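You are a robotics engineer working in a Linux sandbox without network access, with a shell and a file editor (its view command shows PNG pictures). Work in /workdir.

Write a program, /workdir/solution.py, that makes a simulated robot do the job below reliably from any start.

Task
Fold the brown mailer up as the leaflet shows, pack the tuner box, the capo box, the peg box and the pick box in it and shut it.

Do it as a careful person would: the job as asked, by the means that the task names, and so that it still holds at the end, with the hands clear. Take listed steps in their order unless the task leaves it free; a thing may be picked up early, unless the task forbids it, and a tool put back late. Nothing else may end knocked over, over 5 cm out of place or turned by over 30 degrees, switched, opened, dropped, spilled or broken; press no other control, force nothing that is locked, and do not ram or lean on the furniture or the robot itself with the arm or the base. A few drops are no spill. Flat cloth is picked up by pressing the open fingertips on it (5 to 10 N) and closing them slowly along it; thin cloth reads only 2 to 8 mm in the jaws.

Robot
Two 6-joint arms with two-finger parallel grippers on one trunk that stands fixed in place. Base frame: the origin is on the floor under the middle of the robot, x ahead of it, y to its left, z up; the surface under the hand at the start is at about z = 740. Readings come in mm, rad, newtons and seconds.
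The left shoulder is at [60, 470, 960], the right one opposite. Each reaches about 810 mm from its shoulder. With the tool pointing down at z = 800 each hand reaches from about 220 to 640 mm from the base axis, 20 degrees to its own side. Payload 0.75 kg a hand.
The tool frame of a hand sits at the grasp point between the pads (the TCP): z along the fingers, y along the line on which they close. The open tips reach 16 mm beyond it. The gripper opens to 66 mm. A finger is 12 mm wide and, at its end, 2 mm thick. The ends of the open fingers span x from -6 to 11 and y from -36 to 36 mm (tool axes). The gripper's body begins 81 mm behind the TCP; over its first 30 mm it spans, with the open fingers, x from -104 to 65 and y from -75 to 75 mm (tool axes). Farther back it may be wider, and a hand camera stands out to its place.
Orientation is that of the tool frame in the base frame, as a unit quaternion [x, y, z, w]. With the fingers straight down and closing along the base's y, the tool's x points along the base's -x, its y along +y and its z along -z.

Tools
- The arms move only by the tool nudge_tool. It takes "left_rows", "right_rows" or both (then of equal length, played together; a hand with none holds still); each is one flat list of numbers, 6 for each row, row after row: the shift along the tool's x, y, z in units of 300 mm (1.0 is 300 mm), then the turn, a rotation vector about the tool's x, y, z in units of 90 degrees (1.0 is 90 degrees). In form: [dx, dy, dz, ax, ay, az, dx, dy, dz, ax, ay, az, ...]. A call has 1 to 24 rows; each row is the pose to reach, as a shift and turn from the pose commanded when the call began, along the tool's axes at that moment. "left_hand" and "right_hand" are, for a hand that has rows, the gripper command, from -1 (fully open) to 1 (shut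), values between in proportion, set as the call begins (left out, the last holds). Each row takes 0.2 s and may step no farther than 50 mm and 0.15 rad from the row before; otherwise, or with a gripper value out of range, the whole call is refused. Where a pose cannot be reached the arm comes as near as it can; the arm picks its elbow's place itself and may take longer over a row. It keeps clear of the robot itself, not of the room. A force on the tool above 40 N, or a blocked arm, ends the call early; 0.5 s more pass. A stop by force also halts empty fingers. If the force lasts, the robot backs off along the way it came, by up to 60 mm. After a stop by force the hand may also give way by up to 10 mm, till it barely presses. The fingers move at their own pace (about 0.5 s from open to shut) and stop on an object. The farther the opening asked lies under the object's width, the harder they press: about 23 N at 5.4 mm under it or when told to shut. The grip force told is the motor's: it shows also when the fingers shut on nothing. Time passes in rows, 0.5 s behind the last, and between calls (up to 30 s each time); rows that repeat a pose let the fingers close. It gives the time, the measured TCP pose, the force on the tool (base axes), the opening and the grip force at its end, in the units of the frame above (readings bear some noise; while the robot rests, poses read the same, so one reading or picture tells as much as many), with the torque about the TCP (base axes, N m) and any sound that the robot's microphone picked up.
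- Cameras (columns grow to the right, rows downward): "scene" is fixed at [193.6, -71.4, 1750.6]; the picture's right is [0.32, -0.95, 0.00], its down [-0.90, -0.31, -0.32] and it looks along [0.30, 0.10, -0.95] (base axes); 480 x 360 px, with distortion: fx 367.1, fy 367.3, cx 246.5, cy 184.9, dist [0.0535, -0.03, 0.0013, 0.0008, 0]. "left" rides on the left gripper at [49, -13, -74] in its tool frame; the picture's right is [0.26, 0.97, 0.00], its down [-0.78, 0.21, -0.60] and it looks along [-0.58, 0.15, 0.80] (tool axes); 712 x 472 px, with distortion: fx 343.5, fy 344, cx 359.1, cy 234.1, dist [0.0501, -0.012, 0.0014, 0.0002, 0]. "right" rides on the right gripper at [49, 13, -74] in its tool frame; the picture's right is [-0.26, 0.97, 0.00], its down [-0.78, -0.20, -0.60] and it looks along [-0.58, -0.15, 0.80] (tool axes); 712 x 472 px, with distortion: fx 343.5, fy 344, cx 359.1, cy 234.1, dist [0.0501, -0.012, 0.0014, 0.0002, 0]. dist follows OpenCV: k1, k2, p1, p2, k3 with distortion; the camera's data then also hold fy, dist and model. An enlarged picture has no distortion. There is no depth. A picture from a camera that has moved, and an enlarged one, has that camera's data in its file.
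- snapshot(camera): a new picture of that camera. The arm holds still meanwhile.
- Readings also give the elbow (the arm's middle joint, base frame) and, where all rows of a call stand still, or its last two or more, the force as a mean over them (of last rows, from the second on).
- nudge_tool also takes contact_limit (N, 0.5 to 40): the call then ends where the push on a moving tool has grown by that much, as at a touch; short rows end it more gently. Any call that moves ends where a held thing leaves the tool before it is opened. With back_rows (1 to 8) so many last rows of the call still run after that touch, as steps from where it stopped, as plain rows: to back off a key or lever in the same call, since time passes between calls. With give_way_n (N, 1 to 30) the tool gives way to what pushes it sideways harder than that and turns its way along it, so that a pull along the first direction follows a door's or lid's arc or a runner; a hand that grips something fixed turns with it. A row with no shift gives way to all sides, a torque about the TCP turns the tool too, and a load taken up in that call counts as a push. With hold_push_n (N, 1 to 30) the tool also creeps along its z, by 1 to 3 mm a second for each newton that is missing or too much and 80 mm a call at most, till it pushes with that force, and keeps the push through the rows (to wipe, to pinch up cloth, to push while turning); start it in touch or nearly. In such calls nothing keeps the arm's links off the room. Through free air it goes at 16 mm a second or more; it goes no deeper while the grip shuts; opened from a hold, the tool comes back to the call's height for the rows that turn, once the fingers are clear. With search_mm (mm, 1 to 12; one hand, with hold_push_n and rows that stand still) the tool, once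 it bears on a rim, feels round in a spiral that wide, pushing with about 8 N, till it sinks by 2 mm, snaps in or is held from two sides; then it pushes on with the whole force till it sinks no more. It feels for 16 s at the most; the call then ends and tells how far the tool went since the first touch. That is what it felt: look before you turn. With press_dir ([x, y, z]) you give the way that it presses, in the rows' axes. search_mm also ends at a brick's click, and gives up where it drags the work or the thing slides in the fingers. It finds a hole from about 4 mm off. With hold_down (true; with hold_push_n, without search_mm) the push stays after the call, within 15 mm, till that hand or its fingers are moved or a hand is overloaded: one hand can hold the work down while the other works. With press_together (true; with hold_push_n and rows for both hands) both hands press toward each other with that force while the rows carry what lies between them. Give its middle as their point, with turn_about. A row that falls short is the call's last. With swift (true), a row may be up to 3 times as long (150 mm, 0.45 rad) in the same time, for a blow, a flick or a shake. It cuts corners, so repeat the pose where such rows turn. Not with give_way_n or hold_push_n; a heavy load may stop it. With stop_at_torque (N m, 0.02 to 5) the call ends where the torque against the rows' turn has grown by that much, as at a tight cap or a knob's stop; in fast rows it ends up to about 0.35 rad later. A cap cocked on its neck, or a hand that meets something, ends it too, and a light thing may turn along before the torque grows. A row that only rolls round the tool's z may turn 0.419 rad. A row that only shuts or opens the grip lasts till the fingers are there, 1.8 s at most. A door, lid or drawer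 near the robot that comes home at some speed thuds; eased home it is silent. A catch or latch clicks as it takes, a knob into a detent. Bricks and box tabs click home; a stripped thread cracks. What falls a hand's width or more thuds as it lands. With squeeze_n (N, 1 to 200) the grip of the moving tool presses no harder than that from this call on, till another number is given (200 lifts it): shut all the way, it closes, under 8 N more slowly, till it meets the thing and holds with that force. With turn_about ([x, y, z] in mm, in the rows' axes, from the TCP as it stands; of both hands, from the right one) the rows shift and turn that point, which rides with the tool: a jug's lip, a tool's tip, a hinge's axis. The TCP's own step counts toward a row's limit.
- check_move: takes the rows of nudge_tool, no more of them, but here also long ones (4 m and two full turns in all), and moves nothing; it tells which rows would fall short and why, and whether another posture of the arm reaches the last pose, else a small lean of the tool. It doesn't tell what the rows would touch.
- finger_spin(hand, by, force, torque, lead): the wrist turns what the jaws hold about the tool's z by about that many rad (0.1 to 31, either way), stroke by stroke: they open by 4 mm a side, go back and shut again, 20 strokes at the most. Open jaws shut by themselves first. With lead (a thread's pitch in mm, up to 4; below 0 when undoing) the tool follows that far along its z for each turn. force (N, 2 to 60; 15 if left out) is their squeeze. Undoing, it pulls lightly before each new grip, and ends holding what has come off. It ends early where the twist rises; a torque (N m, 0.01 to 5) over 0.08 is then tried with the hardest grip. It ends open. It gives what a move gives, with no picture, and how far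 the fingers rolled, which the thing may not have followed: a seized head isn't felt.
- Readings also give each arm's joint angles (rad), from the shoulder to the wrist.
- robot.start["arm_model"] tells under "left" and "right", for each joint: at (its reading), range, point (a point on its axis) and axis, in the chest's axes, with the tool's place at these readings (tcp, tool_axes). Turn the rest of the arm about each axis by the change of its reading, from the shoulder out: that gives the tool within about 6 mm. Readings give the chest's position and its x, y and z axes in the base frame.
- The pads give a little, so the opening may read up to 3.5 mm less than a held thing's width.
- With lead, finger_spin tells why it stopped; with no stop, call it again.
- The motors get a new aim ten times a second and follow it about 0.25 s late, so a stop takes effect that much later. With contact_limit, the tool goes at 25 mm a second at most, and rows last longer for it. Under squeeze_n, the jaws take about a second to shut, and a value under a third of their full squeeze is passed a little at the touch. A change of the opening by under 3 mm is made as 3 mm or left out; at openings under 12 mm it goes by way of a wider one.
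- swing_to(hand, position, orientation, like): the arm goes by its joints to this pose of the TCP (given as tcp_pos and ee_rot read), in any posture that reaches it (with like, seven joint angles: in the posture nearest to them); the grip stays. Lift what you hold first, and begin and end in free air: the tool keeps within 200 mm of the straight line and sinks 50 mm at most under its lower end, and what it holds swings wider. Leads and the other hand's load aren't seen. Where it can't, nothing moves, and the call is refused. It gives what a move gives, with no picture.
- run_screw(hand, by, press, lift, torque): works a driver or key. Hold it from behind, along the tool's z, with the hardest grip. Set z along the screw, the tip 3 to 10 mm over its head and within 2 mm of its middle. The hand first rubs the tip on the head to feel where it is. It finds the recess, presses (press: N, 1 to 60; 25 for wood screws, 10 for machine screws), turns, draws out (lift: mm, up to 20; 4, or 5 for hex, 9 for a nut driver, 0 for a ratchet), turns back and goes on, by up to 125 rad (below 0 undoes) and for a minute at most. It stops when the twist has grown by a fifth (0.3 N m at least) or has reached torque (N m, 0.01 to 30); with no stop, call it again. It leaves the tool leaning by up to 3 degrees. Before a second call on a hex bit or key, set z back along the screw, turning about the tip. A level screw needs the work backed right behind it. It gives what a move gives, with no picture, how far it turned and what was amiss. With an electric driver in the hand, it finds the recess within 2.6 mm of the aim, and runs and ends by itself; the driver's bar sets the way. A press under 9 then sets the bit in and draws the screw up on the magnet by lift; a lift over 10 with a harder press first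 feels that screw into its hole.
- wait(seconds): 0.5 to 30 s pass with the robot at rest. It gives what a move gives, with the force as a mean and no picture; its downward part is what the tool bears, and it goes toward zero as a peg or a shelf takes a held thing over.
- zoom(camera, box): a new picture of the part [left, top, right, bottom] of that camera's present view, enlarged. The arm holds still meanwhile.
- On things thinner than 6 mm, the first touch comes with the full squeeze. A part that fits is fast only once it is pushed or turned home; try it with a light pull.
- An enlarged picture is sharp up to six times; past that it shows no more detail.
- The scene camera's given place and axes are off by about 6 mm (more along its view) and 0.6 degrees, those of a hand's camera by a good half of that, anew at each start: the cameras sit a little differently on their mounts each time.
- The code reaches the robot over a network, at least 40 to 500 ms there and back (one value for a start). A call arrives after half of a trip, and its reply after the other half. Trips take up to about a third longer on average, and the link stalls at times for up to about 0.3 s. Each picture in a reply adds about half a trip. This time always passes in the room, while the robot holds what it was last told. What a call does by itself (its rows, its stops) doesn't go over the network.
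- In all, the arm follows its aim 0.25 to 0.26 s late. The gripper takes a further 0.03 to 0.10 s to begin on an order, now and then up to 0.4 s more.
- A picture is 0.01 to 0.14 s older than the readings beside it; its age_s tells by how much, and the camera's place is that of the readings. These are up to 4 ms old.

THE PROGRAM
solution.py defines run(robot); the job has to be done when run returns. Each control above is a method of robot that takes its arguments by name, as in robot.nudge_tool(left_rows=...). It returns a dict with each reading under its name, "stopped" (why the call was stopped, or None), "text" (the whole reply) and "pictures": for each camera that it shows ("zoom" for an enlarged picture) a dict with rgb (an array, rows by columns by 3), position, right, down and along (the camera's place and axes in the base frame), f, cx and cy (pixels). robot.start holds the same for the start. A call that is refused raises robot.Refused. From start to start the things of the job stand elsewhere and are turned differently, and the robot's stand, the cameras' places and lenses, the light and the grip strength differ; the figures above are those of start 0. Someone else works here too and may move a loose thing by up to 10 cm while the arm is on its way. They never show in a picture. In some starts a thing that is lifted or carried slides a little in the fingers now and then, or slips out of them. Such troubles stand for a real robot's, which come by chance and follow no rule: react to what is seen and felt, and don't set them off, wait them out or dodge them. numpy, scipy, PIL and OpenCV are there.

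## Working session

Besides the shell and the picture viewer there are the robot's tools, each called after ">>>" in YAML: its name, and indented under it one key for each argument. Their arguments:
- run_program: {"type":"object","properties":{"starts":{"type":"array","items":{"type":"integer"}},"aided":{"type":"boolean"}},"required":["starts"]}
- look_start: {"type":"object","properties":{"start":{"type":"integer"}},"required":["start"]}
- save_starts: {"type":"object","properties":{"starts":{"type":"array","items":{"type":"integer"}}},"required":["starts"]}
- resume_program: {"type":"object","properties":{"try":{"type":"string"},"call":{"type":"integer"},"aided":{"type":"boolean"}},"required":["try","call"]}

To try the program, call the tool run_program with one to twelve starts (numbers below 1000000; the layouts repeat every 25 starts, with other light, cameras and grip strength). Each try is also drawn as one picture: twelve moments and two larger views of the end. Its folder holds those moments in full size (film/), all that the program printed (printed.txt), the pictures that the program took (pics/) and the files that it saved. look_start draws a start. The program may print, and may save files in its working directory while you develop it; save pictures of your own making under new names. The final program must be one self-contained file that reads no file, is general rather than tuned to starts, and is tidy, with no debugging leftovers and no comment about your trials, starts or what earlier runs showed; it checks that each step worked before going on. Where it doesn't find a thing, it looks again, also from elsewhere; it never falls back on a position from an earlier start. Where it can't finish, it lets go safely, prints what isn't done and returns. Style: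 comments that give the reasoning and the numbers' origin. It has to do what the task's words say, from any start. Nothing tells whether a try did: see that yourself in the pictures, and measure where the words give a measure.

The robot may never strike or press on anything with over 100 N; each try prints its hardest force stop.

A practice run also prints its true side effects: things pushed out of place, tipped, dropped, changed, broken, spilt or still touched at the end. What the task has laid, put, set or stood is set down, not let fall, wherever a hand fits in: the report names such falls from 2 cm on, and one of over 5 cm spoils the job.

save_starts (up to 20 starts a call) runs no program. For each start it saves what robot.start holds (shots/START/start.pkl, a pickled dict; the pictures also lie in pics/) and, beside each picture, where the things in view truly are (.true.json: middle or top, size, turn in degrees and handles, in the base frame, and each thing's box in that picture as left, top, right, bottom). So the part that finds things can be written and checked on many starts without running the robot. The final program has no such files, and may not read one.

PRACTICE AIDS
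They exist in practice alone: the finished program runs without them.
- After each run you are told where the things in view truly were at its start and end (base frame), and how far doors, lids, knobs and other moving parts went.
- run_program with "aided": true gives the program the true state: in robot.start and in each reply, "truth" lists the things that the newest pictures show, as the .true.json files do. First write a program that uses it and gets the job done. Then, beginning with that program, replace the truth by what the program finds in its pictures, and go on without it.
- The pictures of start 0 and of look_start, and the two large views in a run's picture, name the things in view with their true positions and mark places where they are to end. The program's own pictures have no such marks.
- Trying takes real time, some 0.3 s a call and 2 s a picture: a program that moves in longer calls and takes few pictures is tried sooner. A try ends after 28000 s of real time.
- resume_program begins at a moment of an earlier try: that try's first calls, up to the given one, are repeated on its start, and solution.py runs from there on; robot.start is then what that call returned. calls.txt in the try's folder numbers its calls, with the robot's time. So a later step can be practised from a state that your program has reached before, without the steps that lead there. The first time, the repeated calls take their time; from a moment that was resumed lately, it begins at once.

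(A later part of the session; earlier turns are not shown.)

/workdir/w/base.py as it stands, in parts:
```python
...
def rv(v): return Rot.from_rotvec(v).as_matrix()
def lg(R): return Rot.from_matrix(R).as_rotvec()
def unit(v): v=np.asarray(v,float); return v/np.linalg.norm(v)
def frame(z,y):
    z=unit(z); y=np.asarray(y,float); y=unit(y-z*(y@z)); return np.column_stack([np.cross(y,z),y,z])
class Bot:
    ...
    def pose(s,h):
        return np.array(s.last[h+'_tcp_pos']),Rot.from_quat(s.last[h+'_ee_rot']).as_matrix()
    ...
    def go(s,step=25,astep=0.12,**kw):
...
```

View /workdir/w/a.png

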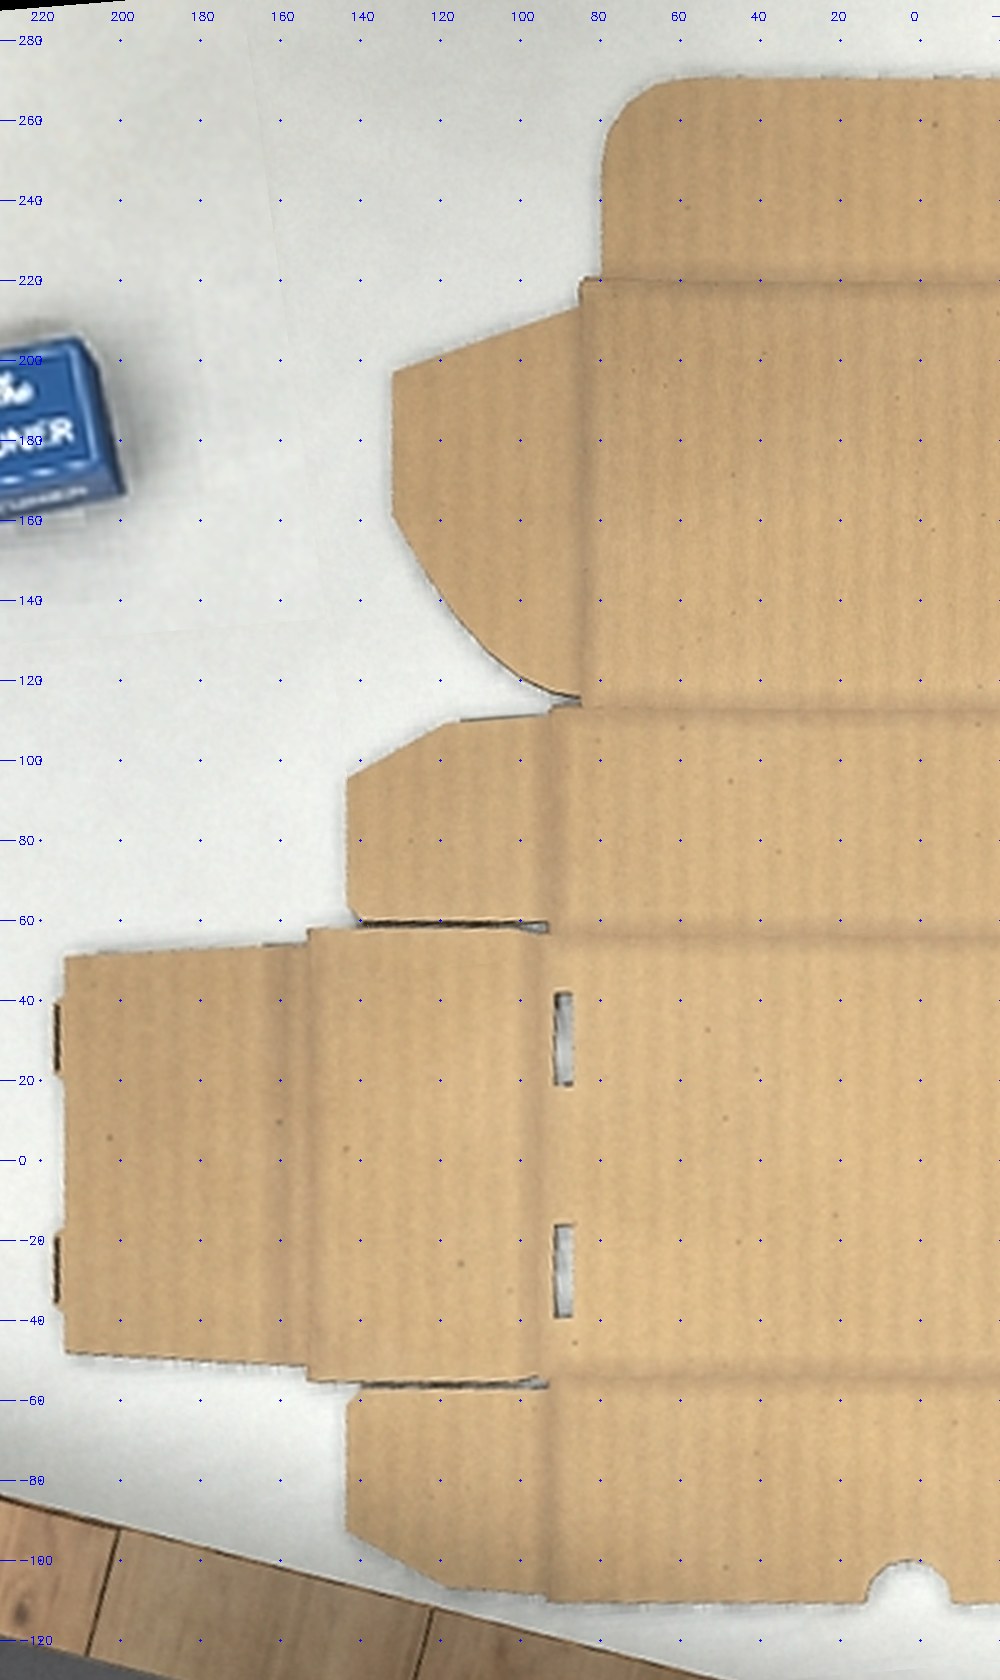

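```bash
cd /workdir; cat > w/kin.py <<'E'
import numpy as np
from base import rv,lg,unit,frame
SIDE={'left':1,'right':-1}
LO=np.array([-3.054,-1.815,0.035,-3.054,-1.832,-3.054]);HI=np.array([3.054,1.222,3.107,3.054,2.199,3.054])
def Rz(a): c,s=np.cos(a),np.sin(a); return np.array([[c,-s,0],[s,c,0],[0,0,1.]])
def Ry(a): c,s=np.cos(a),np.sin(a); return np.array([[c,0,s],[0,1.,0],[-s,0,c]])
def Rx(a): c,s=np.cos(a),np.sin(a); return np.array([[1.,0,0],[0,c,-s],[0,s,c]])
def chain(h,q):
    s=-SIDE[h]; S=np.array([60,470.*SIDE[h],960])
    R0=Rz(s*q[0]); R1=R0@Ry(q[1]); E=S+R1@[60,0,300]; R2=R1@Ry(q[2]); W=E+300*R2[:,2]
    R3=R2@Rz(s*q[3]); R4=R3@Ry(q[4]); R5=R4@Rz(s*q[5]); T=W+200*R5[:,2]
    return [S,S,E,E,W,W],[s*R0[:,2],R0[:,1],R0[:,1],s*R2[:,2],R3[:,1],s*R5[:,2]],T,R5
def fk(h,q): return chain(h,q)[2:]
def jac(h,q):
    P,A,T,R=chain(h,q); return np.array([np.r_[np.cross(a,T-p),a] for p,a in zip(P,A)]).T
def wrap(a): return (a+np.pi)%(2*np.pi)-np.pi
def ik_all(h,p,R):
    s=-SIDE[h]; W=np.asarray(p)-200*R[:,2]-[60,470.*SIDE[h],960]
    r=np.hypot(W[0],W[1]); d=np.hypot(r,W[2]); a=np.hypot(60,300); o=np.arctan2(60,300)
    c=(d*d-a*a-300**2)/(2*a*300)
    if abs(c)>1: return []
    e=np.arccos(c); q1=np.arctan2(r,W[2])-np.arctan2(300*np.sin(e),a+300*np.cos(e))-o; q2=e+o
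    q0=np.arctan2(W[1],W[0]); M=(Rz(q0)@Ry(q1+q2)).T@R
    b=np.arccos(np.clip(M[2,2],-1,1)); al=np.arctan2(M[1,2],M[0,2]); ga=np.arctan2(M[2,1],-M[2,0])
    return [np.array([s*q0,q1,q2,s*al,b,s*ga]),np.array([s*q0,q1,q2,wrap(s*al+np.pi),-b,wrap(s*ga+np.pi)])]
def margin(q): return float(min((q-LO).min(),(HI-q).min()))
def ik(h,p,R,near=None):
    S=[q for q in ik_all(h,p,R) if margin(q)>0]
    if not S: return None
    return S[0] if near is None else min(S,key=lambda q:np.abs(q-near).sum())
def joints(r,h): return np.delete(np.array(r[h+'_joint angles']),2)
E
cat > w/t1.py <<'E'
import sys; sys.path.insert(0,'w')
from kin import *; import pickle
from base import Rot
for i in range(4):
  s=pickle.load(open(f'shots/{i}/start.pkl','rb'))
  for h in SIDE:
    q=joints(s,h); p,R=fk(h,q); Rm=Rot.from_quat(s[h+'_ee_rot']).as_matrix(); c=s['pictures'][h]
    print(np.round(p-s[h+'_tcp_pos'],2),np.round(lg(R.T@Rm),4),np.round(ik(h,p,R)-q,4), np.round(Rm.T@(c['position']-s[h+'_tcp_pos']),1),np.round(Rm.T@c['along'],3),np.round(Rm.T@c['right'],3),c['cx'],c['cy'],c['dist'])
E
python3 w/t1.py
cat > solution.py <<'E'
import sys,os
sys.path.insert(0,'/workdir/w')
from base import *; from kin import *
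def run(robot):
    b=Bot(robot); rng=np.random.default_rng(1)
    m=[t for t in robot.start['truth'] if t['name']=='brown mailer'][0]; C=np.array(m['centre'])
    D=frame([0,0,-1],[0,1,0]); data=[]
    b.go(left=[([300,400,1000],D)],right=[([300,-400,1000],D)])
    data.append(('scene',robot.snapshot(camera='scene')))
    for h in SIDE:
        s=SIDE[h]; n=0
        while n<16:
            z=unit([rng.uniform(-.7,.3),-s*rng.uniform(-.2,1.2),-1])
            R=frame(z,[0,1,0])@Rz(rng.uniform(-2.2,2.2))
            look=R@unit([-.35,0,.93]); tgt=C+[rng.uniform(-30,80),s*rng.uniform(0,120),0]
            cam=tgt-look*rng.uniform(190,330); p=cam-R@[49,-13*s,-74]
            q=ik(h,p,R)
            if q is None or margin(q)<.15 or q[4]<.4 or p[2]<800 or abs(q[3])>2 or cam[0]<240 or (p-200*R[:,2])[0]<250 or (p+R@[-104,0,-130])[0]<240 or p[0]>520: continue
            try: robot.swing_to(hand=h,position=list(map(float,p)),orientation=list(map(float,Rot.from_matrix(R).as_quat())),like=list(map(float,np.insert(q,2,0))))
            except robot.Refused as e: print(e); continue
            r=robot.snapshot(camera=h); r['cmd']=(p,R); data.append((h,r)); n+=1
        robot.swing_to(hand=h,position=[300,400*s,1000],orientation=[0,1,0,0])
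    pickle.dump(data,open('cal.pkl','wb'))
E
```

```text
[ 0.38 -0.42 -0.03] [-0.002   0.0004  0.001 ] [ 0. -0.  0. -0. -0. -0.] [ 48.  -14.2 -74.1] [-0.576  0.153  0.803] [ 0.256  0.967 -0.   ] 359.1 234.1 [ 0.0501 -0.012   0.0014  0.0002  0.    ]
[ 0.42  0.35 -0.85] [-0.0018 -0.0007  0.001 ] [-0. -0. -0.  0.  0. -0.] [ 48.5  12.6 -74.2] [-0.576 -0.154  0.803] [-0.257  0.966  0.   ] 359.1 234.1 [ 0.0501 -0.012   0.0014  0.0002  0.    ]
[-0.2   0.05 -0.91] [ 0.0005 -0.0035  0.001 ] [ 0.  0. -0.  0. -0.  0.] [ 48.8 -11.4 -73.9] [-0.576  0.152  0.803] [0.256 0.967 0.001] 359.1 234.1 [ 0.0501 -0.012   0.0014  0.0002  0.    ]
[ 0.24  0.73 -0.11] [-0.0012 -0.0002  0.0009] [-0. -0.  0.  0.  0. -0.] [ 48.7  13.6 -74.4] [-0.577 -0.154  0.802] [-0.257  0.966  0.001] 359.1 234.1 [ 0.0501 -0.012   0.0014  0.0002  0.    ]
[-0.08 -0.67 -0.82] [-0.     -0.0006 -0.001 ] [ 0. -0.  0.  0. -0.  0.] [ 49.3 -13.8 -73.8] [-0.578  0.154  0.802] [ 0.256  0.967 -0.001] 359.1 234.1 [ 0.0501 -0.012   0.0014  0.0002  0.    ]
[ 0.73  0.33 -0.37] [-0.0011 -0.0003 -0.0011] [-0. -0.  0. -0. -0. -0.] [ 48.6  13.  -74.6] [-0.577 -0.153  0.802] [-0.257  0.966  0.   ] 359.1 234.1 [ 0.0501 -0.012   0.0014  0.0002  0.    ]
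[-0.04 -0.01 -0.49] [ 0.0009 -0.003  -0.0001] [-0.  0. -0.  0.  0.  0.] [ 49.6 -13.2 -74.1] [-0.576  0.153  0.803] [ 0.255  0.967 -0.002] 359.1 234.1 [ 0.0501 -0.012   0.0014  0.0002  0.    ]
[ 0.3   0.66 -0.4 ] [-0.0001 -0.0012 -0.    ] [-0.  0.  0. -0. -0.  0.] [ 48.8  13.  -74.4] [-0.576 -0.154  0.802] [-0.258  0.966  0.001] 359.1 234.1 [ 0.0501 -0.012   0.0014  0.0002  0.    ]
```

>>> run_program:
  starts: [0,1,3]
  aided: true

```text
start 0: the program ran to its end; ended at 81 s after 68 calls; force stops 0; side effects: none; picture: runs/006_start0/film.png
truly, at the start (base frame, mm): brown mailer middle [350.0, 24.0, 741.0], turned -76.0 degrees; tuner box middle [464.0, 289.0, 750.0], turned -63.0 degrees; brown mailer inside top [354.0, 25.0, 743.0], turned -76.0 degrees; capo box middle [688.0, 256.0, 749.0], turned -87.0 degrees; peg box middle [553.0, -230.0, 750.0], turned -60.0 degrees; pick box middle [440.0, -233.0, 749.0], turned -106.0 degrees; brown mailer right front ear middle [298.0, -107.0, 741.0], turned to -0.0 degrees (shut 90.0, open 0.0); brown mailer right wall top middle [388.0, -125.0, 741.0], turned to 0.0 degrees (shut 90.0, open 0.0); brown mailer right outer wall middle [380.0, -94.0, 741.0], turned to -0.0 degrees (shut 90.0, open 0.0); brown mailer right inner wall middle [396.0, -155.0, 741.0], turned to 0.0 degrees (shut 90.0, open 0.0); brown mailer left outer wall middle [320.0, 142.0, 741.0], turned to -0.0 degrees (shut 90.0, open 0.0); brown mailer left wall top middle [312.0, 173.0, 741.0], turned to 0.0 degrees (shut 90.0, open 0.0); brown mailer right back ear middle [458.0, -66.0, 741.0], turned to 0.0 degrees (shut 90.0, open 0.0); brown mailer left inner wall middle [304.0, 203.0, 741.0], turned to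 0.0 degrees (shut 90.0, open 0.0); brown mailer front wall middle [269.0, 3.0, 741.0], turned to 0.0 degrees (shut 90.0, open 0.0); brown mailer left back ear middle [402.0, 155.0, 741.0], turned to 0.0 degrees (shut 90.0, open 0.0)
truly, at the end (base frame, mm): brown mailer middle [350.0, 24.0, 741.0], turned -76.0 degrees; tuner box middle [464.0, 289.0, 750.0], turned -63.0 degrees; brown mailer inside top [354.0, 25.0, 743.0], turned -76.0 degrees; capo box middle [688.0, 256.0, 749.0], turned -87.0 degrees; peg box middle [553.0, -230.0, 750.0], turned -60.0 degrees; pick box middle [440.0, -233.0, 749.0], turned -106.0 degrees; brown mailer left inner wall middle [304.0, 203.0, 741.0], turned to 0.0 degrees (shut 90.0, open 0.0); brown mailer left wall top middle [312.0, 173.0, 741.0], turned to 0.0 degrees (shut 90.0, open 0.0); brown mailer left outer wall middle [320.0, 142.0, 741.0], turned to -0.0 degrees (shut 90.0, open 0.0); brown mailer right inner wall middle [396.0, -155.0, 741.0], turned to 0.0 degrees (shut 90.0, open 0.0); brown mailer left back ear middle [402.0, 155.0, 741.0], turned to 0.0 degrees (shut 90.0, open 0.0); brown mailer right wall top middle [388.0, -125.0, 741.0], turned to 0.0 degrees (shut 90.0, open 0.0); brown mailer left front ear middle [242.0, 114.0, 741.0], turned to -0.0 degrees (shut 90.0, open 0.0); brown mailer right front ear middle [298.0, -107.0, 741.0], turned to -0.0 degrees (shut 90.0, open 0.0); brown mailer left lid wing middle [487.0, 165.0, 741.0], turned to 0.0 degrees (shut 90.0, open 0.0); brown mailer right outer wall middle [380.0, -94.0, 741.0], turned to -0.0 degrees (shut 90.0, open 0.0)
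truly, parts that move: brown mailer right front ear turns from 90 (shut) to 0 (open) degrees: -0 at the start, -0 to -0 on the way, -0 at the end; brown mailer right wall top turns from 90 (shut) to 0 (open) degrees: 0 at the start, 0 to 0 on the way, 0 at the end; brown mailer right outer wall turns from 90 (shut) to 0 (open) degrees: -0 at the start, -0 to -0 on the way, -0 at the end; brown mailer right inner wall turns from 90 (shut) to 0 (open) degrees: 0 at the start, 0 to 0 on the way, 0 at the end; brown mailer left outer wall turns from 90 (shut) to 0 (open) degrees: -0 at the start, -0 to -0 on the way, -0 at the end; brown mailer left wall top turns from 90 (shut) to 0 (open) degrees: 0 at the start, 0 to 0 on the way, 0 at the end; brown mailer right back ear turns from 90 (shut) to 0 (open) degrees: 0 at the start, 0 to 0 on the way, 0 at the end; brown mailer left inner wall turns from 90 (shut) to 0 (open) degrees: 0 at the start, 0 to 0 on the way, 0 at the end

start 1: the program ran to its end; ended at 79 s after 68 calls; force stops 0; side effects: none; picture: runs/006_start1/film.png
truly, at the start (base frame, mm): brown mailer middle [323.0, -29.0, 741.0], turned -101.0 degrees; tuner box middle [378.0, 284.0, 750.0], turned -118.0 degrees; brown mailer inside top [327.0, -30.0, 743.0], turned -101.0 degrees; capo box middle [513.0, 248.0, 749.0], turned -106.0 degrees; peg box middle [564.0, -276.0, 750.0], turned -86.0 degrees; pick box middle [352.0, -281.0, 749.0], turned -80.0 degrees; brown mailer left inner wall middle [360.0, 152.0, 741.0], turned to 0.0 degrees (shut 90.0, open 0.0); brown mailer left wall top middle [354.0, 122.0, 741.0], turned to 0.0 degrees (shut 90.0, open 0.0); brown mailer left outer wall middle [347.0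, 90.0, 741.0], turned to -0.0 degrees (shut 90.0, open 0.0); brown mailer left back ear middle [427.0, 66.0, 741.0], turned to 0.0 degrees (shut 90.0, open 0.0); brown mailer left front ear middle [265.0, 99.0, 741.0], turned to -0.0 degrees (shut 90.0, open 0.0); brown mailer left lid wing middle [508.0, 38.0, 741.0], turned to 0.0 degrees (shut 90.0, open 0.0); brown mailer right outer wall middle [299.0, -149.0, 741.0], turned to -0.0 degrees (shut 90.0, open 0.0); brown mailer right wall top middle [292.0, -180.0, 741.0], turned to 0.0 degrees (shut 90.0, open 0.0); brown mailer right inner wall middle [286.0, -211.0, 741.0], turned to 0.0 degrees (shut 90.0, open 0.0); brown mailer right back ear middle [381.0, -158.0, 741.0], turned to 0.0 degrees (shut 90.0, open 0.0)
truly, at the end (base frame, mm): brown mailer middle [323.0, -29.0, 741.0], turned -101.0 degrees; tuner box middle [378.0, 284.0, 750.0], turned -118.0 degrees; brown mailer inside top [327.0, -30.0, 743.0], turned -101.0 degrees; capo box middle [513.0, 248.0, 749.0], turned -106.0 degrees; peg box middle [564.0, -276.0, 750.0], turned -86.0 degrees; pick box middle [352.0, -281.0, 749.0], turned -80.0 degrees; brown mailer right inner wall middle [286.0, -211.0, 741.0], turned to 0.0 degrees (shut 90.0, open 0.0); brown mailer right wall top middle [292.0, -180.0, 741.0], turned to 0.0 degrees (shut 90.0, open 0.0); brown mailer right outer wall middle [299.0, -149.0, 741.0], turned to -0.0 degrees (shut 90.0, open 0.0); brown mailer right back ear middle [381.0, -158.0, 741.0], turned to 0.0 degrees (shut 90.0, open 0.0); brown mailer left inner wall middle [360.0, 152.0, 741.0], turned to 0.0 degrees (shut 90.0, open 0.0); brown mailer left wall top middle [354.0, 122.0, 741.0], turned to 0.0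 degrees (shut 90.0, open 0.0); brown mailer right front ear middle [219.0, -125.0, 741.0], turned to -0.0 degrees (shut 90.0, open 0.0); brown mailer right lid wing middle [467.0, -163.0, 741.0], turned to 0.0 degrees (shut 90.0, open 0.0); brown mailer left front ear middle [265.0, 99.0, 741.0], turned to -0.0 degrees (shut 90.0, open 0.0); brown mailer left outer wall middle [347.0, 90.0, 741.0], turned to -0.0 degrees (shut 90.0, open 0.0)
truly, parts that move: brown mailer left inner wall turns from 90 (shut) to 0 (open) degrees: 0 at the start, 0 to 0 on the way, 0 at the end; brown mailer left wall top turns from 90 (shut) to 0 (open) degrees: 0 at the start, 0 to 0 on the way, 0 at the end; brown mailer left outer wall turns from 90 (shut) to 0 (open) degrees: -0 at the start, -0 to -0 on the way, -0 at the end; brown mailer left back ear turns from 90 (shut) to 0 (open) degrees: 0 at the start, 0 to 0 on the way, 0 at the end; brown mailer left front ear turns from 90 (shut) to 0 (open) degrees: -0 at the start, -0 to -0 on the way, -0 at the end; brown mailer left lid wing turns from 90 (shut) to 0 (open) degrees: 0 at the start, 0 to 0 on the way, 0 at the end; brown mailer right outer wall turns from 90 (shut) to 0 (open) degrees: -0 at the start, -0 to -0 on the way, -0 at the end; brown mailer right wall top turns from 90 (shut) to 0 (open) degrees: 0 at the start, 0 to 0 on the way, 0 at the end

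start 3: the program ran to its end; ended at 83 s after 68 calls; force stops 0; side effects: none; picture: runs/006_start3/film.png
truly, at the start (base frame, mm): brown mailer middle [337.0, -20.0, 741.0], turned -103.0 degrees; tuner box middle [488.0, 322.0, 750.0], turned -114.0 degrees; brown mailer inside top [341.0, -21.0, 743.0], turned -103.0 degrees; capo box middle [504.0, 158.0, 749.0], turned -70.0 degrees; peg box middle [606.0, -334.0, 750.0], turned -95.0 degrees; pick box middle [427.0, -270.0, 749.0], turned -104.0 degrees; brown mailer left outer wall middle [364.0, 99.0, 741.0], turned to -0.0 degrees (shut 90.0, open 0.0); brown mailer left wall top middle [371.0, 130.0, 741.0], turned to 0.0 degrees (shut 90.0, open 0.0); brown mailer left front ear middle [282.0, 110.0, 741.0], turned to -0.0 degrees (shut 90.0, open 0.0); brown mailer left inner wall middle [378.0, 161.0, 741.0], turned to 0.0 degrees (shut 90.0, open 0.0); brown mailer left back ear middle [443.0, 73.0, 741.0], turned to 0.0 degrees (shut 90.0, open 0.0); brown mailer right inner wall middle [297.0, -201.0, 741.0], turned to 0.0 degrees (shut 90.0, open 0.0); brown mailer right wall top middle [304.0, -170.0, 741.0], turned to 0.0 degrees (shut 90.0, open 0.0); brown mailer front wall middle [256.0, -2.0, 741.0], turned to 0.0 degrees (shut 90.0, open 0.0); brown mailer right back ear middle [393.0, -150.0, 741.0], turned to 0.0 degrees (shut 90.0, open 0.0); brown mailer right outer wall middle [311.0, -139.0, 741.0], turned to -0.0 degrees (shut 90.0, open 0.0)
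truly, at the end (base frame, mm): brown mailer middle [337.0, -20.0, 741.0], turned -103.0 degrees; tuner box middle [488.0, 322.0, 750.0], turned -114.0 degrees; brown mailer inside top [341.0, -21.0, 743.0], turned -103.0 degrees; capo box middle [504.0, 158.0, 749.0], turned -70.0 degrees; peg box middle [606.0, -334.0, 750.0], turned -95.0 degrees; pick box middle [427.0, -270.0, 749.0], turned -104.0 degrees; brown mailer right inner wall middle [297.0, -201.0, 741.0], turned to 0.0 degrees (shut 90.0, open 0.0); brown mailer right wall top middle [304.0, -170.0, 741.0], turned to 0.0 degrees (shut 90.0, open 0.0); brown mailer left inner wall middle [378.0, 161.0, 741.0], turned to 0.0 degrees (shut 90.0, open 0.0); brown mailer right outer wall middle [311.0, -139.0, 741.0], turned to -0.0 degrees (shut 90.0, open 0.0); brown mailer right back ear middle [393.0, -150.0, 741.0], turned to 0.0 degrees (shut 90.0, open 0.0); brown mailer left wall top middle [371.0, 130.0, 741.0], turned to 0.0 degrees (shut 90.0, open 0.0); brown mailer right front ear middle [232.0, -113.0, 741.0], turned to -0.0 degrees (shut 90.0, open 0.0); brown mailer left front ear middle [282.0, 110.0, 741.0], turned to -0.0 degrees (shut 90.0, open 0.0); brown mailer right lid wing middle [478.0, -157.0, 741.0], turned to 0.0 degrees (shut 90.0, open 0.0); brown mailer left outer wall middle [364.0, 99.0, 741.0], turned to -0.0 degrees (shut 90.0, open 0.0)
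truly, parts that move: brown mailer left outer wall turns from 90 (shut) to 0 (open) degrees: -0 at the start, -0 to -0 on the way, -0 at the end; brown mailer left wall top turns from 90 (shut) to 0 (open) degrees: 0 at the start, 0 to 0 on the way, 0 at the end; brown mailer left front ear turns from 90 (shut) to 0 (open) degrees: -0 at the start, -0 to -0 on the way, -0 at the end; brown mailer left inner wall turns from 90 (shut) to 0 (open) degrees: 0 at the start, 0 to 0 on the way, 0 at the end; brown mailer left back ear turns from 90 (shut) to 0 (open) degrees: 0 at the start, 0 to 0 on the way, 0 at the end; brown mailer right inner wall turns from 90 (shut) to 0 (open) degrees: 0 at the start, 0 to 0 on the way, 0 at the end; brown mailer right wall top turns from 90 (shut) to 0 (open) degrees: 0 at the start, 0 to 0 on the way, 0 at the end; brown mailer front wall turns from 90 (shut) to 0 (open) degrees: 0 at the start, 0 to 0 on the way, 0 at the end
```

```bash
cd /workdir; cat > w/model.py <<'E'
import numpy as np, cv2
from base import rv,lg,unit
from kin import Rz
TH=2.6   # card thickness
TABLE=740.
def _mir(P,su,sv): return [(su*u,sv*v) for u,v in P]
def _panels():
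    T={}
    T['base']=(None,None,None,[(-55.5,-93.3),(55.5,-93.3),(55.5,93.3),(-55.5,93.3)])
    notch=[(-112+11*np.sin(a),11*np.cos(a)) for a in np.linspace(0,np.pi,5)]
    T['front']=('base',(-55.5,0),(0,1),[(-55.5,-90),(-55.5,90),(-112,90)]+notch+[(-112,-90)])
    T['back']=('base',(55.5,0),(0,-1),[(55.5,-90),(55.5,90),(112.3,90),(112.3,-90)])
    T['lid']=('back',(112.3,0),(0,-1),[(112.3,-82.1),(112.3,82.1),(218.5,82.1),(218.5,-82.1)])
    half=[(218.5,76.8),(249.5,76.8),(259.5,74.1),(266.8,66.8),(269.5,56.8)]
    T['flap']=('lid',(218.5,0),(0,-1),half+_mir(half[::-1],1,-1))
    ear=[(58.8,90),(58.8,137),(62,140.2),(94.5,140.2),(108,116),(110.5,90)]
    for n,s in (('L',1),('R',-1)):
        T['earB'+n]=('back',(0,90*s),(s,0),_mir(ear,1,s))
        T['earF'+n]=('front',(0,90*s),(s,0),_mir(ear,-1,s))
        T['out'+n]=('base',(0,93.3*s),(s,0),_mir([(-56.5,93.3),(56.5,93.3),(56.5,150.4),(-56.5,150.4)],1,s))
        T['top'+n]=('out'+n,(0,150.4*s),(s,0),_mir([(-53,150.4),(53,150.4),(52.6,157),(-52.6,157)],1,s))
        T['in'+n]=('top'+n,(0,157*s),(s,0),_mir([(-52.6,157),(52.6,157),(49.6,211.3),(-49.6,211.3)],1,s))
        T['wing'+n]=('lid',(0,82.1*s),(s,0),_mir([(114.8,82.1),(118,95),(128,108),(143,120),(160,129.2),(196,129.2),(212.5,82.1)],1,s))
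    return T
PANELS=_panels()
def place(pose,ang):
    """(R,t) per panel: flat coordinates (u,v,w from mid-plane) to world."""
    out={}
    for n,(par,p,ax,_) in PANELS.items():
        if par is None: out[n]=(Rz(pose[2]),np.array([pose[0],pose[1],TABLE+TH/2])); continue
        R,t=out[par]; H=rv(np.radians(ang.get(n,0.))*np.array([*ax,0.])); p=np.array([*p,0.])
        out[n]=(R@H,t+R@(p-H@p))
    return out
def proj(c,P):
    d=np.asarray(P,float)-np.array(c['position'])
    x=d@np.array(c['right']);y=d@np.array(c['down']);z=np.maximum(d@np.array(c['along']),1.)
    x=x/z;y=y/z
    if c.get('dist') is not None:
        k1,k2,p1,p2,k3=c['dist'];r2=np.minimum(x*x+y*y,3.)
        g=1+k1*r2+k2*r2*r2+k3*r2**3
        x,y=x*g+2*p1*x*y+p2*(r2+2*x*x),y*g+p1*(r2+2*y*y)+2*p2*x*y
    return np.stack([c['f']*x+c['cx'],c.get('fy',c['f'])*y+c['cy']],-1)
def draw(c,pose,ang,im=None,col=(255,0,0)):
    im=c['rgb'].copy() if im is None else im
    for n,(R,t) in place(pose,ang).items():
        P=np.array([(*p,0) for p in PANELS[n][3]]); P=np.vstack([P,P[:1]])
        P=np.vstack([np.linspace(a,b,6) for a,b in zip(P,P[1:])])
        cv2.polylines(im,[np.clip(proj(c,P@R.T+t)*8,-1e5,1e5).astype(np.int32)],False,col,1,cv2.LINE_AA,3)
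    return im
E
cat > w/t1.py <<'E'
import sys; sys.path.insert(0,'w')
from model import *; import pickle
D=pickle.load(open('runs/006_start0/cal.pkl','rb'))
o=[draw(D[i][1]['pictures'][D[i][0]],(350,24,np.radians(14.3)),{}) for i in (1,2,3,17,18,19)]
cv2.imwrite('w/a.png',np.vstack([np.hstack(o[:3]),np.hstack(o[3:])])[:,:,::-1])
E
python3 w/t1.py
```

```text
(no output)
```

View /workdir/w/a.png

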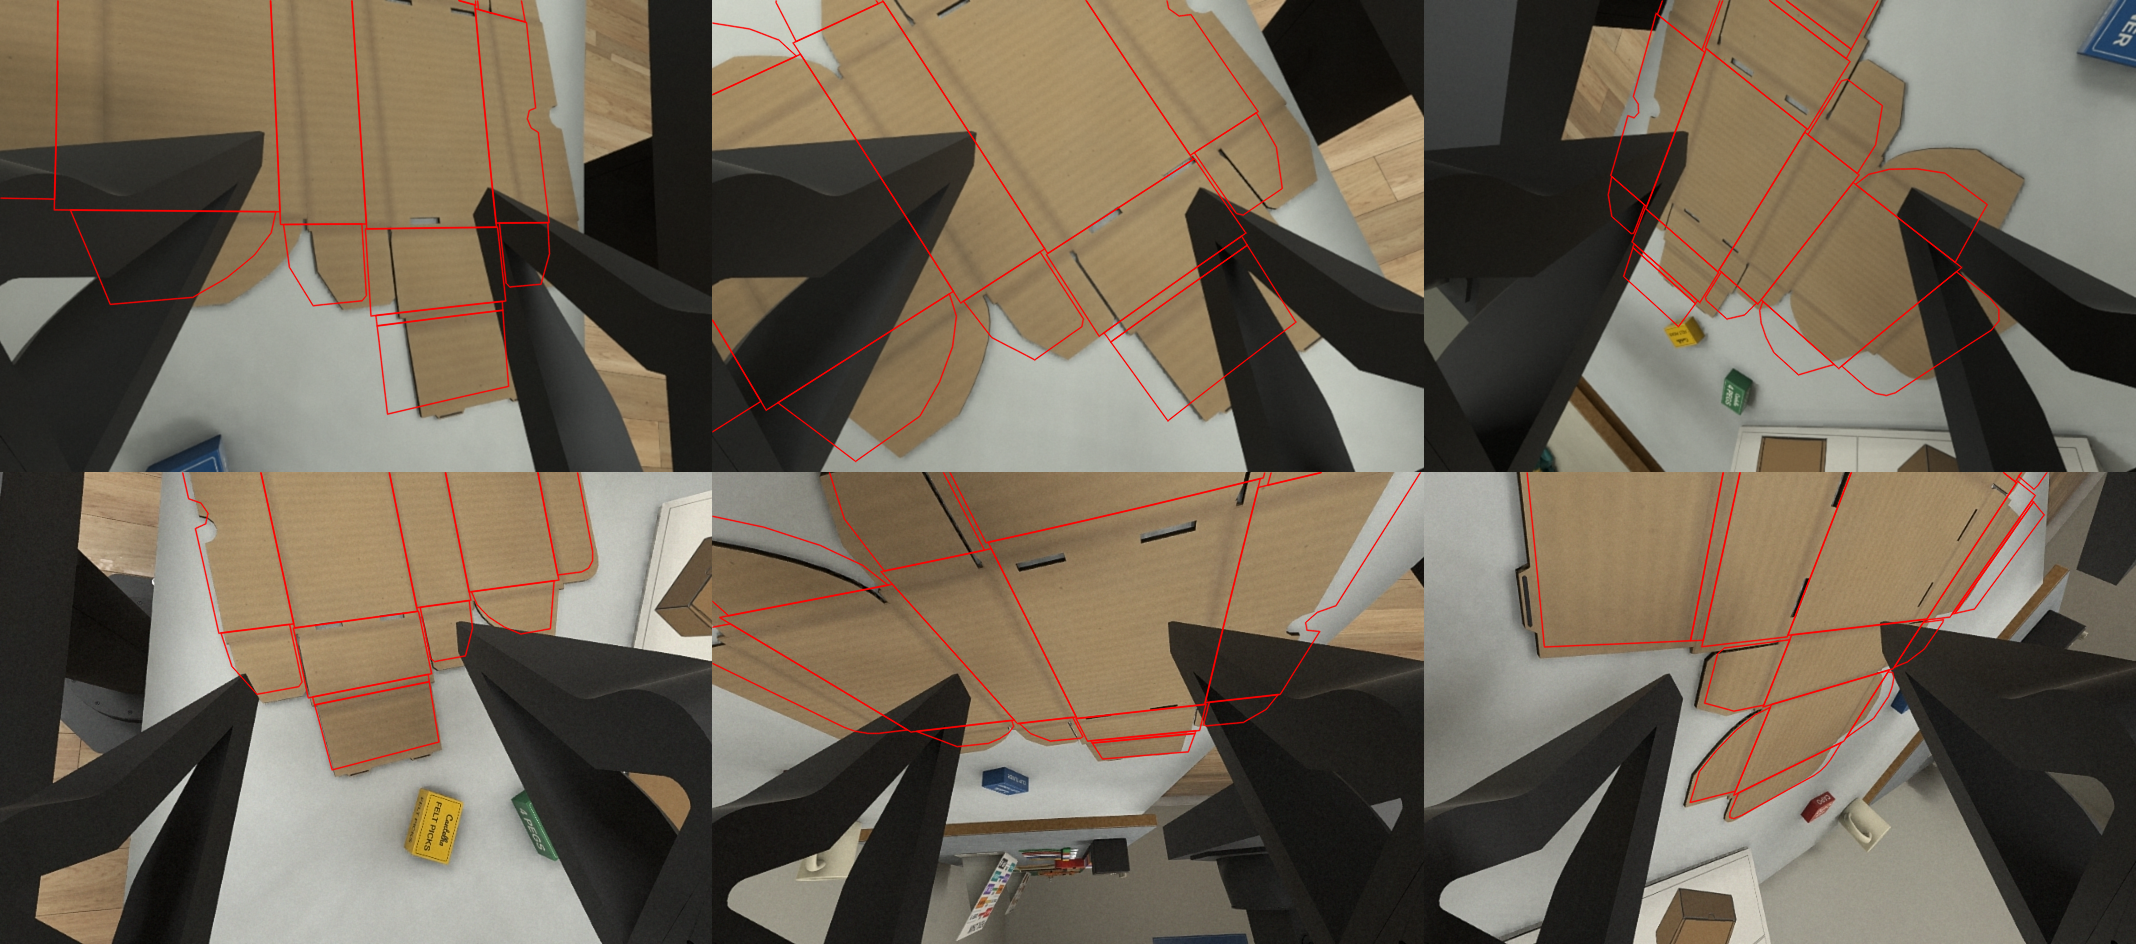

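```bash
cd /workdir; cat > w/flat.py <<'E'
import numpy as np, cv2
from scipy.ndimage import map_coordinates
from model import *
def inside(P,poly):
    poly=np.asarray(poly); a=poly; b=np.roll(poly,-1,0); x=P[...,0,None]; y=P[...,1,None]
    c=((a[:,1]>y)!=(b[:,1]>y))&(x<(b[:,0]-a[:,0])*(y-a[:,1])/(b[:,1]-a[:,1]+1e-12)+a[:,0])
    return c.sum(-1)%2==1
def in_blank(P): return np.any([inside(P,v[3]) for v in PANELS.values()],0)
def outline(step=4.):
    P=[];N=[]
    for n,v in PANELS.items():
        Q=np.array(v[3],float)
        for a,b in zip(Q,np.roll(Q,-1,0)):
            L=np.linalg.norm(b-a)
            if L<6: continue
            t=(b-a)/L; m=np.array([t[1],-t[0]])
            if inside((a+b)/2+.3*m,Q): m=-m
            k=max(1,int((L-3)/step))
            for s in (np.arange(k)+.5)/k: P.append(a+t*(1.5+s*(L-3))); N.append(m)
    P=np.array(P);N=np.array(N); k=~(in_blank(P+N*1)|in_blank(P+N*5))
    P,N=list(P[k]),list(N[k])
    return np.array(P),np.array(N)
OP,ON=outline()
def features(rgb):
    f=cv2.GaussianBlur(rgb.astype(np.float32),(0,0),0.8); g=f.mean(2)
    lr=np.log((f[...,0]+4)/(f[...,2]+4)); hi=np.percentile(g,90)
    grey=(g>.6*hi)&(lr<np.percentile(lr[g>.6*hi],3)+.1)
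    w=np.median(f[grey],0); f=f/w
    brown=f[...,0]-f[...,2]
    dark=cv2.morphologyEx((f.mean(2)<.42).astype(np.uint8)&(brown<.07),cv2.MORPH_OPEN,np.ones((9,9),np.uint8))
    dark=cv2.dilate(dark,np.ones((7,7),np.uint8))
    return brown,dark,f
def samp(im,uv,c=0.): return map_coordinates(im,[uv[...,1],uv[...,0]],order=1,cval=c)
def moved(c,x):
    R=rv(x[3:]); d=dict(c); d['position']=np.array(c['position'])+x[:3]
    for k in('right','down','along'): d[k]=R@np.array(c[k])
    return d
def world(pose,P,w=TH): return np.c_[P,0*P[:,0]+w]@Rz(pose[2]).T+[pose[0],pose[1],TABLE]
def match(c,F,W,W2,r):
    brown,dark,f=F; uv=proj(c,W); n=proj(c,W2[1])-proj(c,W2[0]); t=n/np.linalg.norm(n,axis=1)[:,None]; n=np.c_[t[:,1],-t[:,0]]
    n*=np.sign(((proj(c,W2[2])-uv)*n).sum(1))[:,None]
    s=np.arange(-r-3,r+3.01,.5); L=uv[:,None]+s[None,:,None]*n[:,None]
    b=samp(brown,L,np.nan); b[samp(dark.astype(np.float32),L)>.1]=np.nan
    g=np.nan_to_num(b[:,4:-8]-b[:,8:-4],nan=0)*(b[:,12:]<.1)*(b[:,:-12]>.12)
    s=s[6:-6]; k=(g*(1-.3*(s/r)**2)).argmax(1); i=np.arange(len(k)); ok=(g[i,k]>.06)&(k>0)&(k<len(s)-1)
    k=np.clip(k,1,len(s)-2); a,m,e=g[i,k-1],g[i,k],g[i,k+1]
    d=s[k]+.5*np.clip((a-e)/(2*(a-2*m+e)-1e-9),-1,1)
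    return uv+d[:,None]*n,n,ok
def fit_cam(c,pose,coarse=True,radii=(20,12,8,5,4,4)):
    F=features(c['rgb']); T=np.c_[-ON[:,1],ON[:,0]]
    W=world(pose,OP); W2=[world(pose,OP-T),world(pose,OP+T),world(pose,OP+ON)]
    x=np.zeros(6)
    if coarse:
        m=np.clip(F[0]/.2,0,1)*2-1; m[F[1]>0]=0; m=cv2.GaussianBlur(m,(0,0),3)
        A=world(pose,OP-4*ON);B=world(pose,OP+4*ON);best=-1e9
        sh=np.stack(np.meshgrid(np.arange(-54,55,6),np.arange(-54,55,6)),-1).reshape(-1,1,2)
        for a in np.radians([-6,-4,-2,0,2,4,6]):
            d=moved(c,np.r_[0,0,0,a*np.array(c['along'])])
            sc=(samp(m,proj(d,A)+sh)-samp(m,proj(d,B)+sh)).sum(1); k=sc.argmax()
            if sc[k]>best: best=sc[k]; x[3:]=a*np.array(c['along'])+(sh[k,0,1]*np.array(c['right'])-sh[k,0,0]*np.array(c['down']))/c['f']*.85
    for r in radii:
        q,n,ok=match(moved(c,x),F,W,W2,r)
        for it in range(4):
            res=lambda x:((proj(moved(c,x),W[ok])-q[ok])*n[ok]).sum(1)
            e=res(x); h=np.array([.1]*3+[1e-4]*3); J=np.array([(res(x+np.eye(6)[j]*h[j])-e)/h[j] for j in range(6)]).T
            w=1/(1+(e/max(.7,r/6))**2); Pn=np.diag([1/15**2]*3+[1/.1**2]*3)
            H=J.T@(J*w[:,None])+Pn; x=x-np.linalg.solve(H,J.T@(w*e)+Pn@x)
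    return moved(c,x),dict(ok=ok,e=e,q=q,n=n,H=H,x=x)
E
cat > w/t1.py <<'E'
import sys; sys.path.insert(0,'w')
from flat import *; from kin import *; from base import Rot; import pickle
np.set_printoptions(precision=1,suppress=True,linewidth=200)
out={}
for st in (0,1,3):
  D=pickle.load(open(f'runs/006_start{st}/cal.pkl','rb'))
  T={t['name']:t for h,r in D for t in r['truth']}
  m=T['brown mailer']; d=np.array(T['brown mailer left inner wall']['centre'])-T['brown mailer right inner wall']['centre']
  pose=(*m['centre'][:2],np.arctan2(d[1],d[0])-np.pi/2); o=[]; out[st]=[pose]
  for h,r in D[1:]:
    c=r['pictures'][h]; d,I=fit_cam(c,pose); R=Rot.from_quat(r[h+'_ee_rot']).as_matrix(); x=I['x']
    tip=np.array(r[h+'_tcp_pos']); dt=x[:3]+rv(x[3:])@(tip-c['position'])-(tip-c['position'])
    if st==0: print(h,I['ok'].sum(),'%.2f'%np.median(abs(I['e'])),'rot tool',np.degrees(R.T@x[3:]),'tcp',dt,'tool',R.T@dt,np.degrees(joints(r,h)),np.sqrt(np.diag(np.linalg.inv(I['H'])))[:3])
    o.append(draw(d,pose,{}))
    r['pictures'][h]['rgb']=None; d['rgb']=None; out[st].append((h,r,d,I))
  if st==0: cv2.imwrite('w/a.png',np.vstack([np.hstack(o[:3]),np.hstack(o[16:19])])[:,:,::-1])
pickle.dump(out,open('w/fits.pkl','wb'))
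E
time python3 w/t1.py
```

```text
Traceback (most recent call last):
  File "/workdir/w/t1.py", line 11, in <module>
    c=r['pictures'][h]; d,I=fit_cam(c,pose); R=Rot.from_quat(r[h+'_ee_rot']).as_matrix(); x=I['x']
                                                             ~^^^^^^^^^^^^^
KeyError: 'left_ee_rot'

real	0m0.559s
user	0m0.649s
sys	0m0.092s
```

```bash
cd /workdir; python3 - <<'E'
s=open('w/t1.py').read()
s=s.replace("    c=r['pictures'][h]; d,I","""    c=r['pictures'][h]
    S=pickle.load(open(f'shots/{st}/start.pkl','rb')); c0=S['pictures'][h]; R0=Rot.from_quat(S[h+'_ee_rot']).as_matrix()
    ax=lambda c:np.column_stack([c['right'],c['down'],c['along']])
    Rt=Rot.from_matrix(ax(c)@ax(c0).T@R0); pt=c['position']-Rt.as_matrix()@R0.T@(c0['position']-S[h+'_tcp_pos'])
    r[h+'_ee_rot']=Rt.as_quat(); r[h+'_tcp_pos']=pt; r[h+'_joint angles']=np.insert(ik(h,pt,Rt.as_matrix()),2,0)
    d,I""")
open('w/t1.py','w').write(s)
E
time python3 w/t1.py
```

```text
left 113 0.18 rot tool [2.  1.8 4. ] tcp [7.6 4.7 1.4] tool [-1.2 -7.1 -5.4] [22.8 29.3 99.8 60.3 57.1 79.6] [0.8 0.5 0.9]
left 132 0.18 rot tool [2.6 0.9 3.9] tcp [8.6 0.1 2.8] tool [-1.7 -7.6 -4.6] [29.9 29.3 99.6 53.  60.  56.7] [0.3 0.4 0.2]
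left 202 0.15 rot tool [ 1.  -2.4  5.2] tcp [-3.2 -4.8  3.4] tool [-2.4 -6.2 -0.9] [ 29.5  38.4  59.9  20.6 101.3 -30.6] [0.5 0.4 0.4]
left 176 0.14 rot tool [ 2.4 -0.9  5.1] tcp [-3.2 -6.3  0.6] tool [-0.5 -7.  -0.3] [42.4 34.  60.9  5.5 96.5 11.2] [0.6 1.  0.6]
left 208 0.21 rot tool [2.8 0.1 4.9] tcp [ 4.2 -5.1  2.8] tool [-0.7 -6.8 -2.3] [24.9 28.5 85.  35.2 89.1 34.8] [0.5 0.3 0.2]
left 208 0.18 rot tool [ 0.  -2.2  4.1] tcp [-5.1 -3.9  2.6] tool [-3.7 -5.7 -1.4] [ 35.6  23.7  85.7  11.6  72.5 -52.7] [0.4 0.3 0.3]
left 181 0.18 rot tool [ 0.4 -2.6  4.6] tcp [ 2.9 -2.2  6. ] tool [-4.  -4.3 -3.8] [ 15.1  36.   87.9  46.3  77.5 -40.1] [0.4 0.2 0.6]
left 114 0.15 rot tool [ 2.3 -1.3  5.7] tcp [-3.8 -4.8 -0.5] tool [-0.4 -6.   1.1] [ 39.4  61.8  27.5   7.3 115.8   2.3] [0.4 0.6 0.3]
left 170 0.21 rot tool [-0.6 -2.7  4.7] tcp [-0.2 -1.3  6.4] tool [-3.1 -4.1 -4.1] [ 21.6  49.2  67.2  39.3  79.9 -59.6] [0.2 0.1 0.4]
left 210 0.14 rot tool [-2.1 -1.   3.4] tcp [1.8 3.9 2.8] tool [-1.   2.  -4.7] [  21.3   20.1  138.8   94.7   39.9 -108.9] [0.3 0.2 0.3]
left 177 0.22 rot tool [ 1.3 -1.7  4. ] tcp [-7.8 -3.3 -0.7] tool [-2.2 -8.2 -0.7] [ 58.9  28.2  84.7 -10.1  69.9 -19.1] [0.3 0.4 0.2]
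left 152 0.13 rot tool [1.4 2.  3.8] tcp [ 0.3 -5.7  1.8] tool [ 2.3 -5.3 -1.7] [60.9 26.6 86.3  1.6 67.  86.3] [0.5 0.6 0.5]
left 148 0.27 rot tool [2.8 0.7 4.7] tcp [ 5.6 -2.6  2.8] tool [-0.4 -5.9 -3.3] [22.3 38.3 78.1 39.4 82.6 49.6] [0.5 0.5 0.3]
left 198 0.13 rot tool [-2.  -0.2  3. ] tcp [-0.2  3.6  2.2] tool [ 1.7  0.5 -3.8] [  33.    16.3  128.1   68.4   25.3 -108.9] [0.3 0.2 0.2]
left 129 0.15 rot tool [1.3 2.1 4. ] tcp [ 0.7 -5.   0.9] tool [ 1.9 -4.6 -1.1] [55.4 25.9 84.9 -0.5 71.2 86.5] [0.6 0.6 0.4]
left 171 0.11 rot tool [-1.7 -1.7  3.6] tcp [2.5 1.6 4.2] tool [-2.6  0.5 -4.4] [ 21.   24.1 122.9  68.5  46.8 -88.7] [0.2 0.2 0.4]
right 152 0.12 rot tool [1.3 1.  0.8] tcp [1.7 4.7 7.2] tool [ 6.4  5.7 -1.9] [ 40.5  -1.3 128.8  57.4  25.9  60.7] [0.9 1.1 0.6]
right 166 0.16 rot tool [-1.9 -0.4  0.7] tcp [-1.  -8.6  0.3] tool [ 7.   3.1 -4. ] [ 42.2  31.2  93.8  30.1  42.  -84.1] [0.3 0.2 0.2]
right 215 0.20 rot tool [-1.9  0.2  0.6] tcp [-4.1 -1.8  5.7] tool [ 1.7  5.1 -4.8] [ 27.3  34.2 101.3  58.8  49.3 -62.8] [0.4 0.1 0.6]
right 171 0.16 rot tool [-0.6  1.6  0.8] tcp [-4.1 -5.9 -1.4] tool [ 7.1 -0.2 -1.4] [ 51.3  14.5 108.2   1.9  35.   -4. ] [0.7 0.6 0.7]
right 220 0.16 rot tool [-1.5  1.2  0.1] tcp [-3.2 -6.5  6.9] tool [ 6.8  3.6 -6.3] [ 26.3  54.8  34.5  28.4 106.5 -32. ] [0.4 0.4 0.5]
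right 203 0.15 rot tool [-0.3  1.7  0.7] tcp [-3.2  2.9  7.4] tool [ 4.5  6.2 -3.9] [ 35.2   3.5 124.4  49.5  44.8   8.2] [0.5 0.4 0.7]
right 109 0.21 rot tool [1.2 1.3 0.5] tcp [6.5 2.6 9.6] tool [ 8.5  5.5 -6.1] [ 24.5  31.4 100.8  60.   65.1  65.2] [1.  1.5 0.5]
right 240 0.16 rot tool [-1.7 -1.2  0.5] tcp [ 0.8 -7.1  2.6] tool [ 4.4  2.8 -5.5] [  25.9   35.6   86.2   33.5   67.  -107. ] [0.2 0.2 0.2]
right 132 0.16 rot tool [-1.6  0.8  0.7] tcp [-3.9 -6.6  1.1] tool [ 6.6  2.1 -3.3] [ 43.1  34.1  85.8  20.2  47.1 -42.5] [0.5 0.3 0.6]
right 126 0.17 rot tool [ 1.1 -1.3  0.9] tcp [ 6.6 -0.8  3.7] tool [-0.9  7.3 -1.8] [ 62.3  21.1  93.  -12.9  52.4 155.5] [1.4 1.1 0.7]
right 233 0.16 rot tool [-1.5 -1.5  0.5] tcp [ 0.6 -5.9  2.1] tool [ 2.8  1.7 -5.4] [  24.8   37.1   91.5   50.2   61.3 -116.7] [0.2 0.2 0.2]
right 97 0.16 rot tool [ 1.   0.7 -0.1] tcp [-1.3  0.8  9. ] tool [ 5.8 -0.2 -7. ] [ 38.8  54.1  35.7  24.1 110.   60.6] [3.  2.5 1. ]
right 141 0.25 rot tool [-1.   1.6  0.9] tcp [-0.7  6.7  9. ] tool [ 4.1 10.1 -2.9] [ 40.8  12.9 134.   87.9  23.7 -17.4] [0.4 0.3 0.6]
right 161 0.17 rot tool [-0.1  1.8  0.4] tcp [ 1.2  1.6 11.7] tool [ 6.7  7.4 -6.5] [19.7 36.5 88.9 54.  75.5 19. ] [0.4 0.3 0.4]
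right 151 0.16 rot tool [-1.9  0.4  0.3] tcp [-1.7 -8.   5.9] tool [ 5.6  4.3 -7.2] [ 32.1  58.3  49.5  35.8  85.  -58. ] [0.2 0.2 0.4]
right 102 0.25 rot tool [-1.   1.8  1. ] tcp [ 1.7  7.2 10.5] tool [ 5.2 11.4 -2.8] [ 33.3  23.7 125.7  97.2  27.1 -18.3] [0.5 0.5 0.3]
real	0m10.593s
user	0m10.535s
sys	0m0.236s
```

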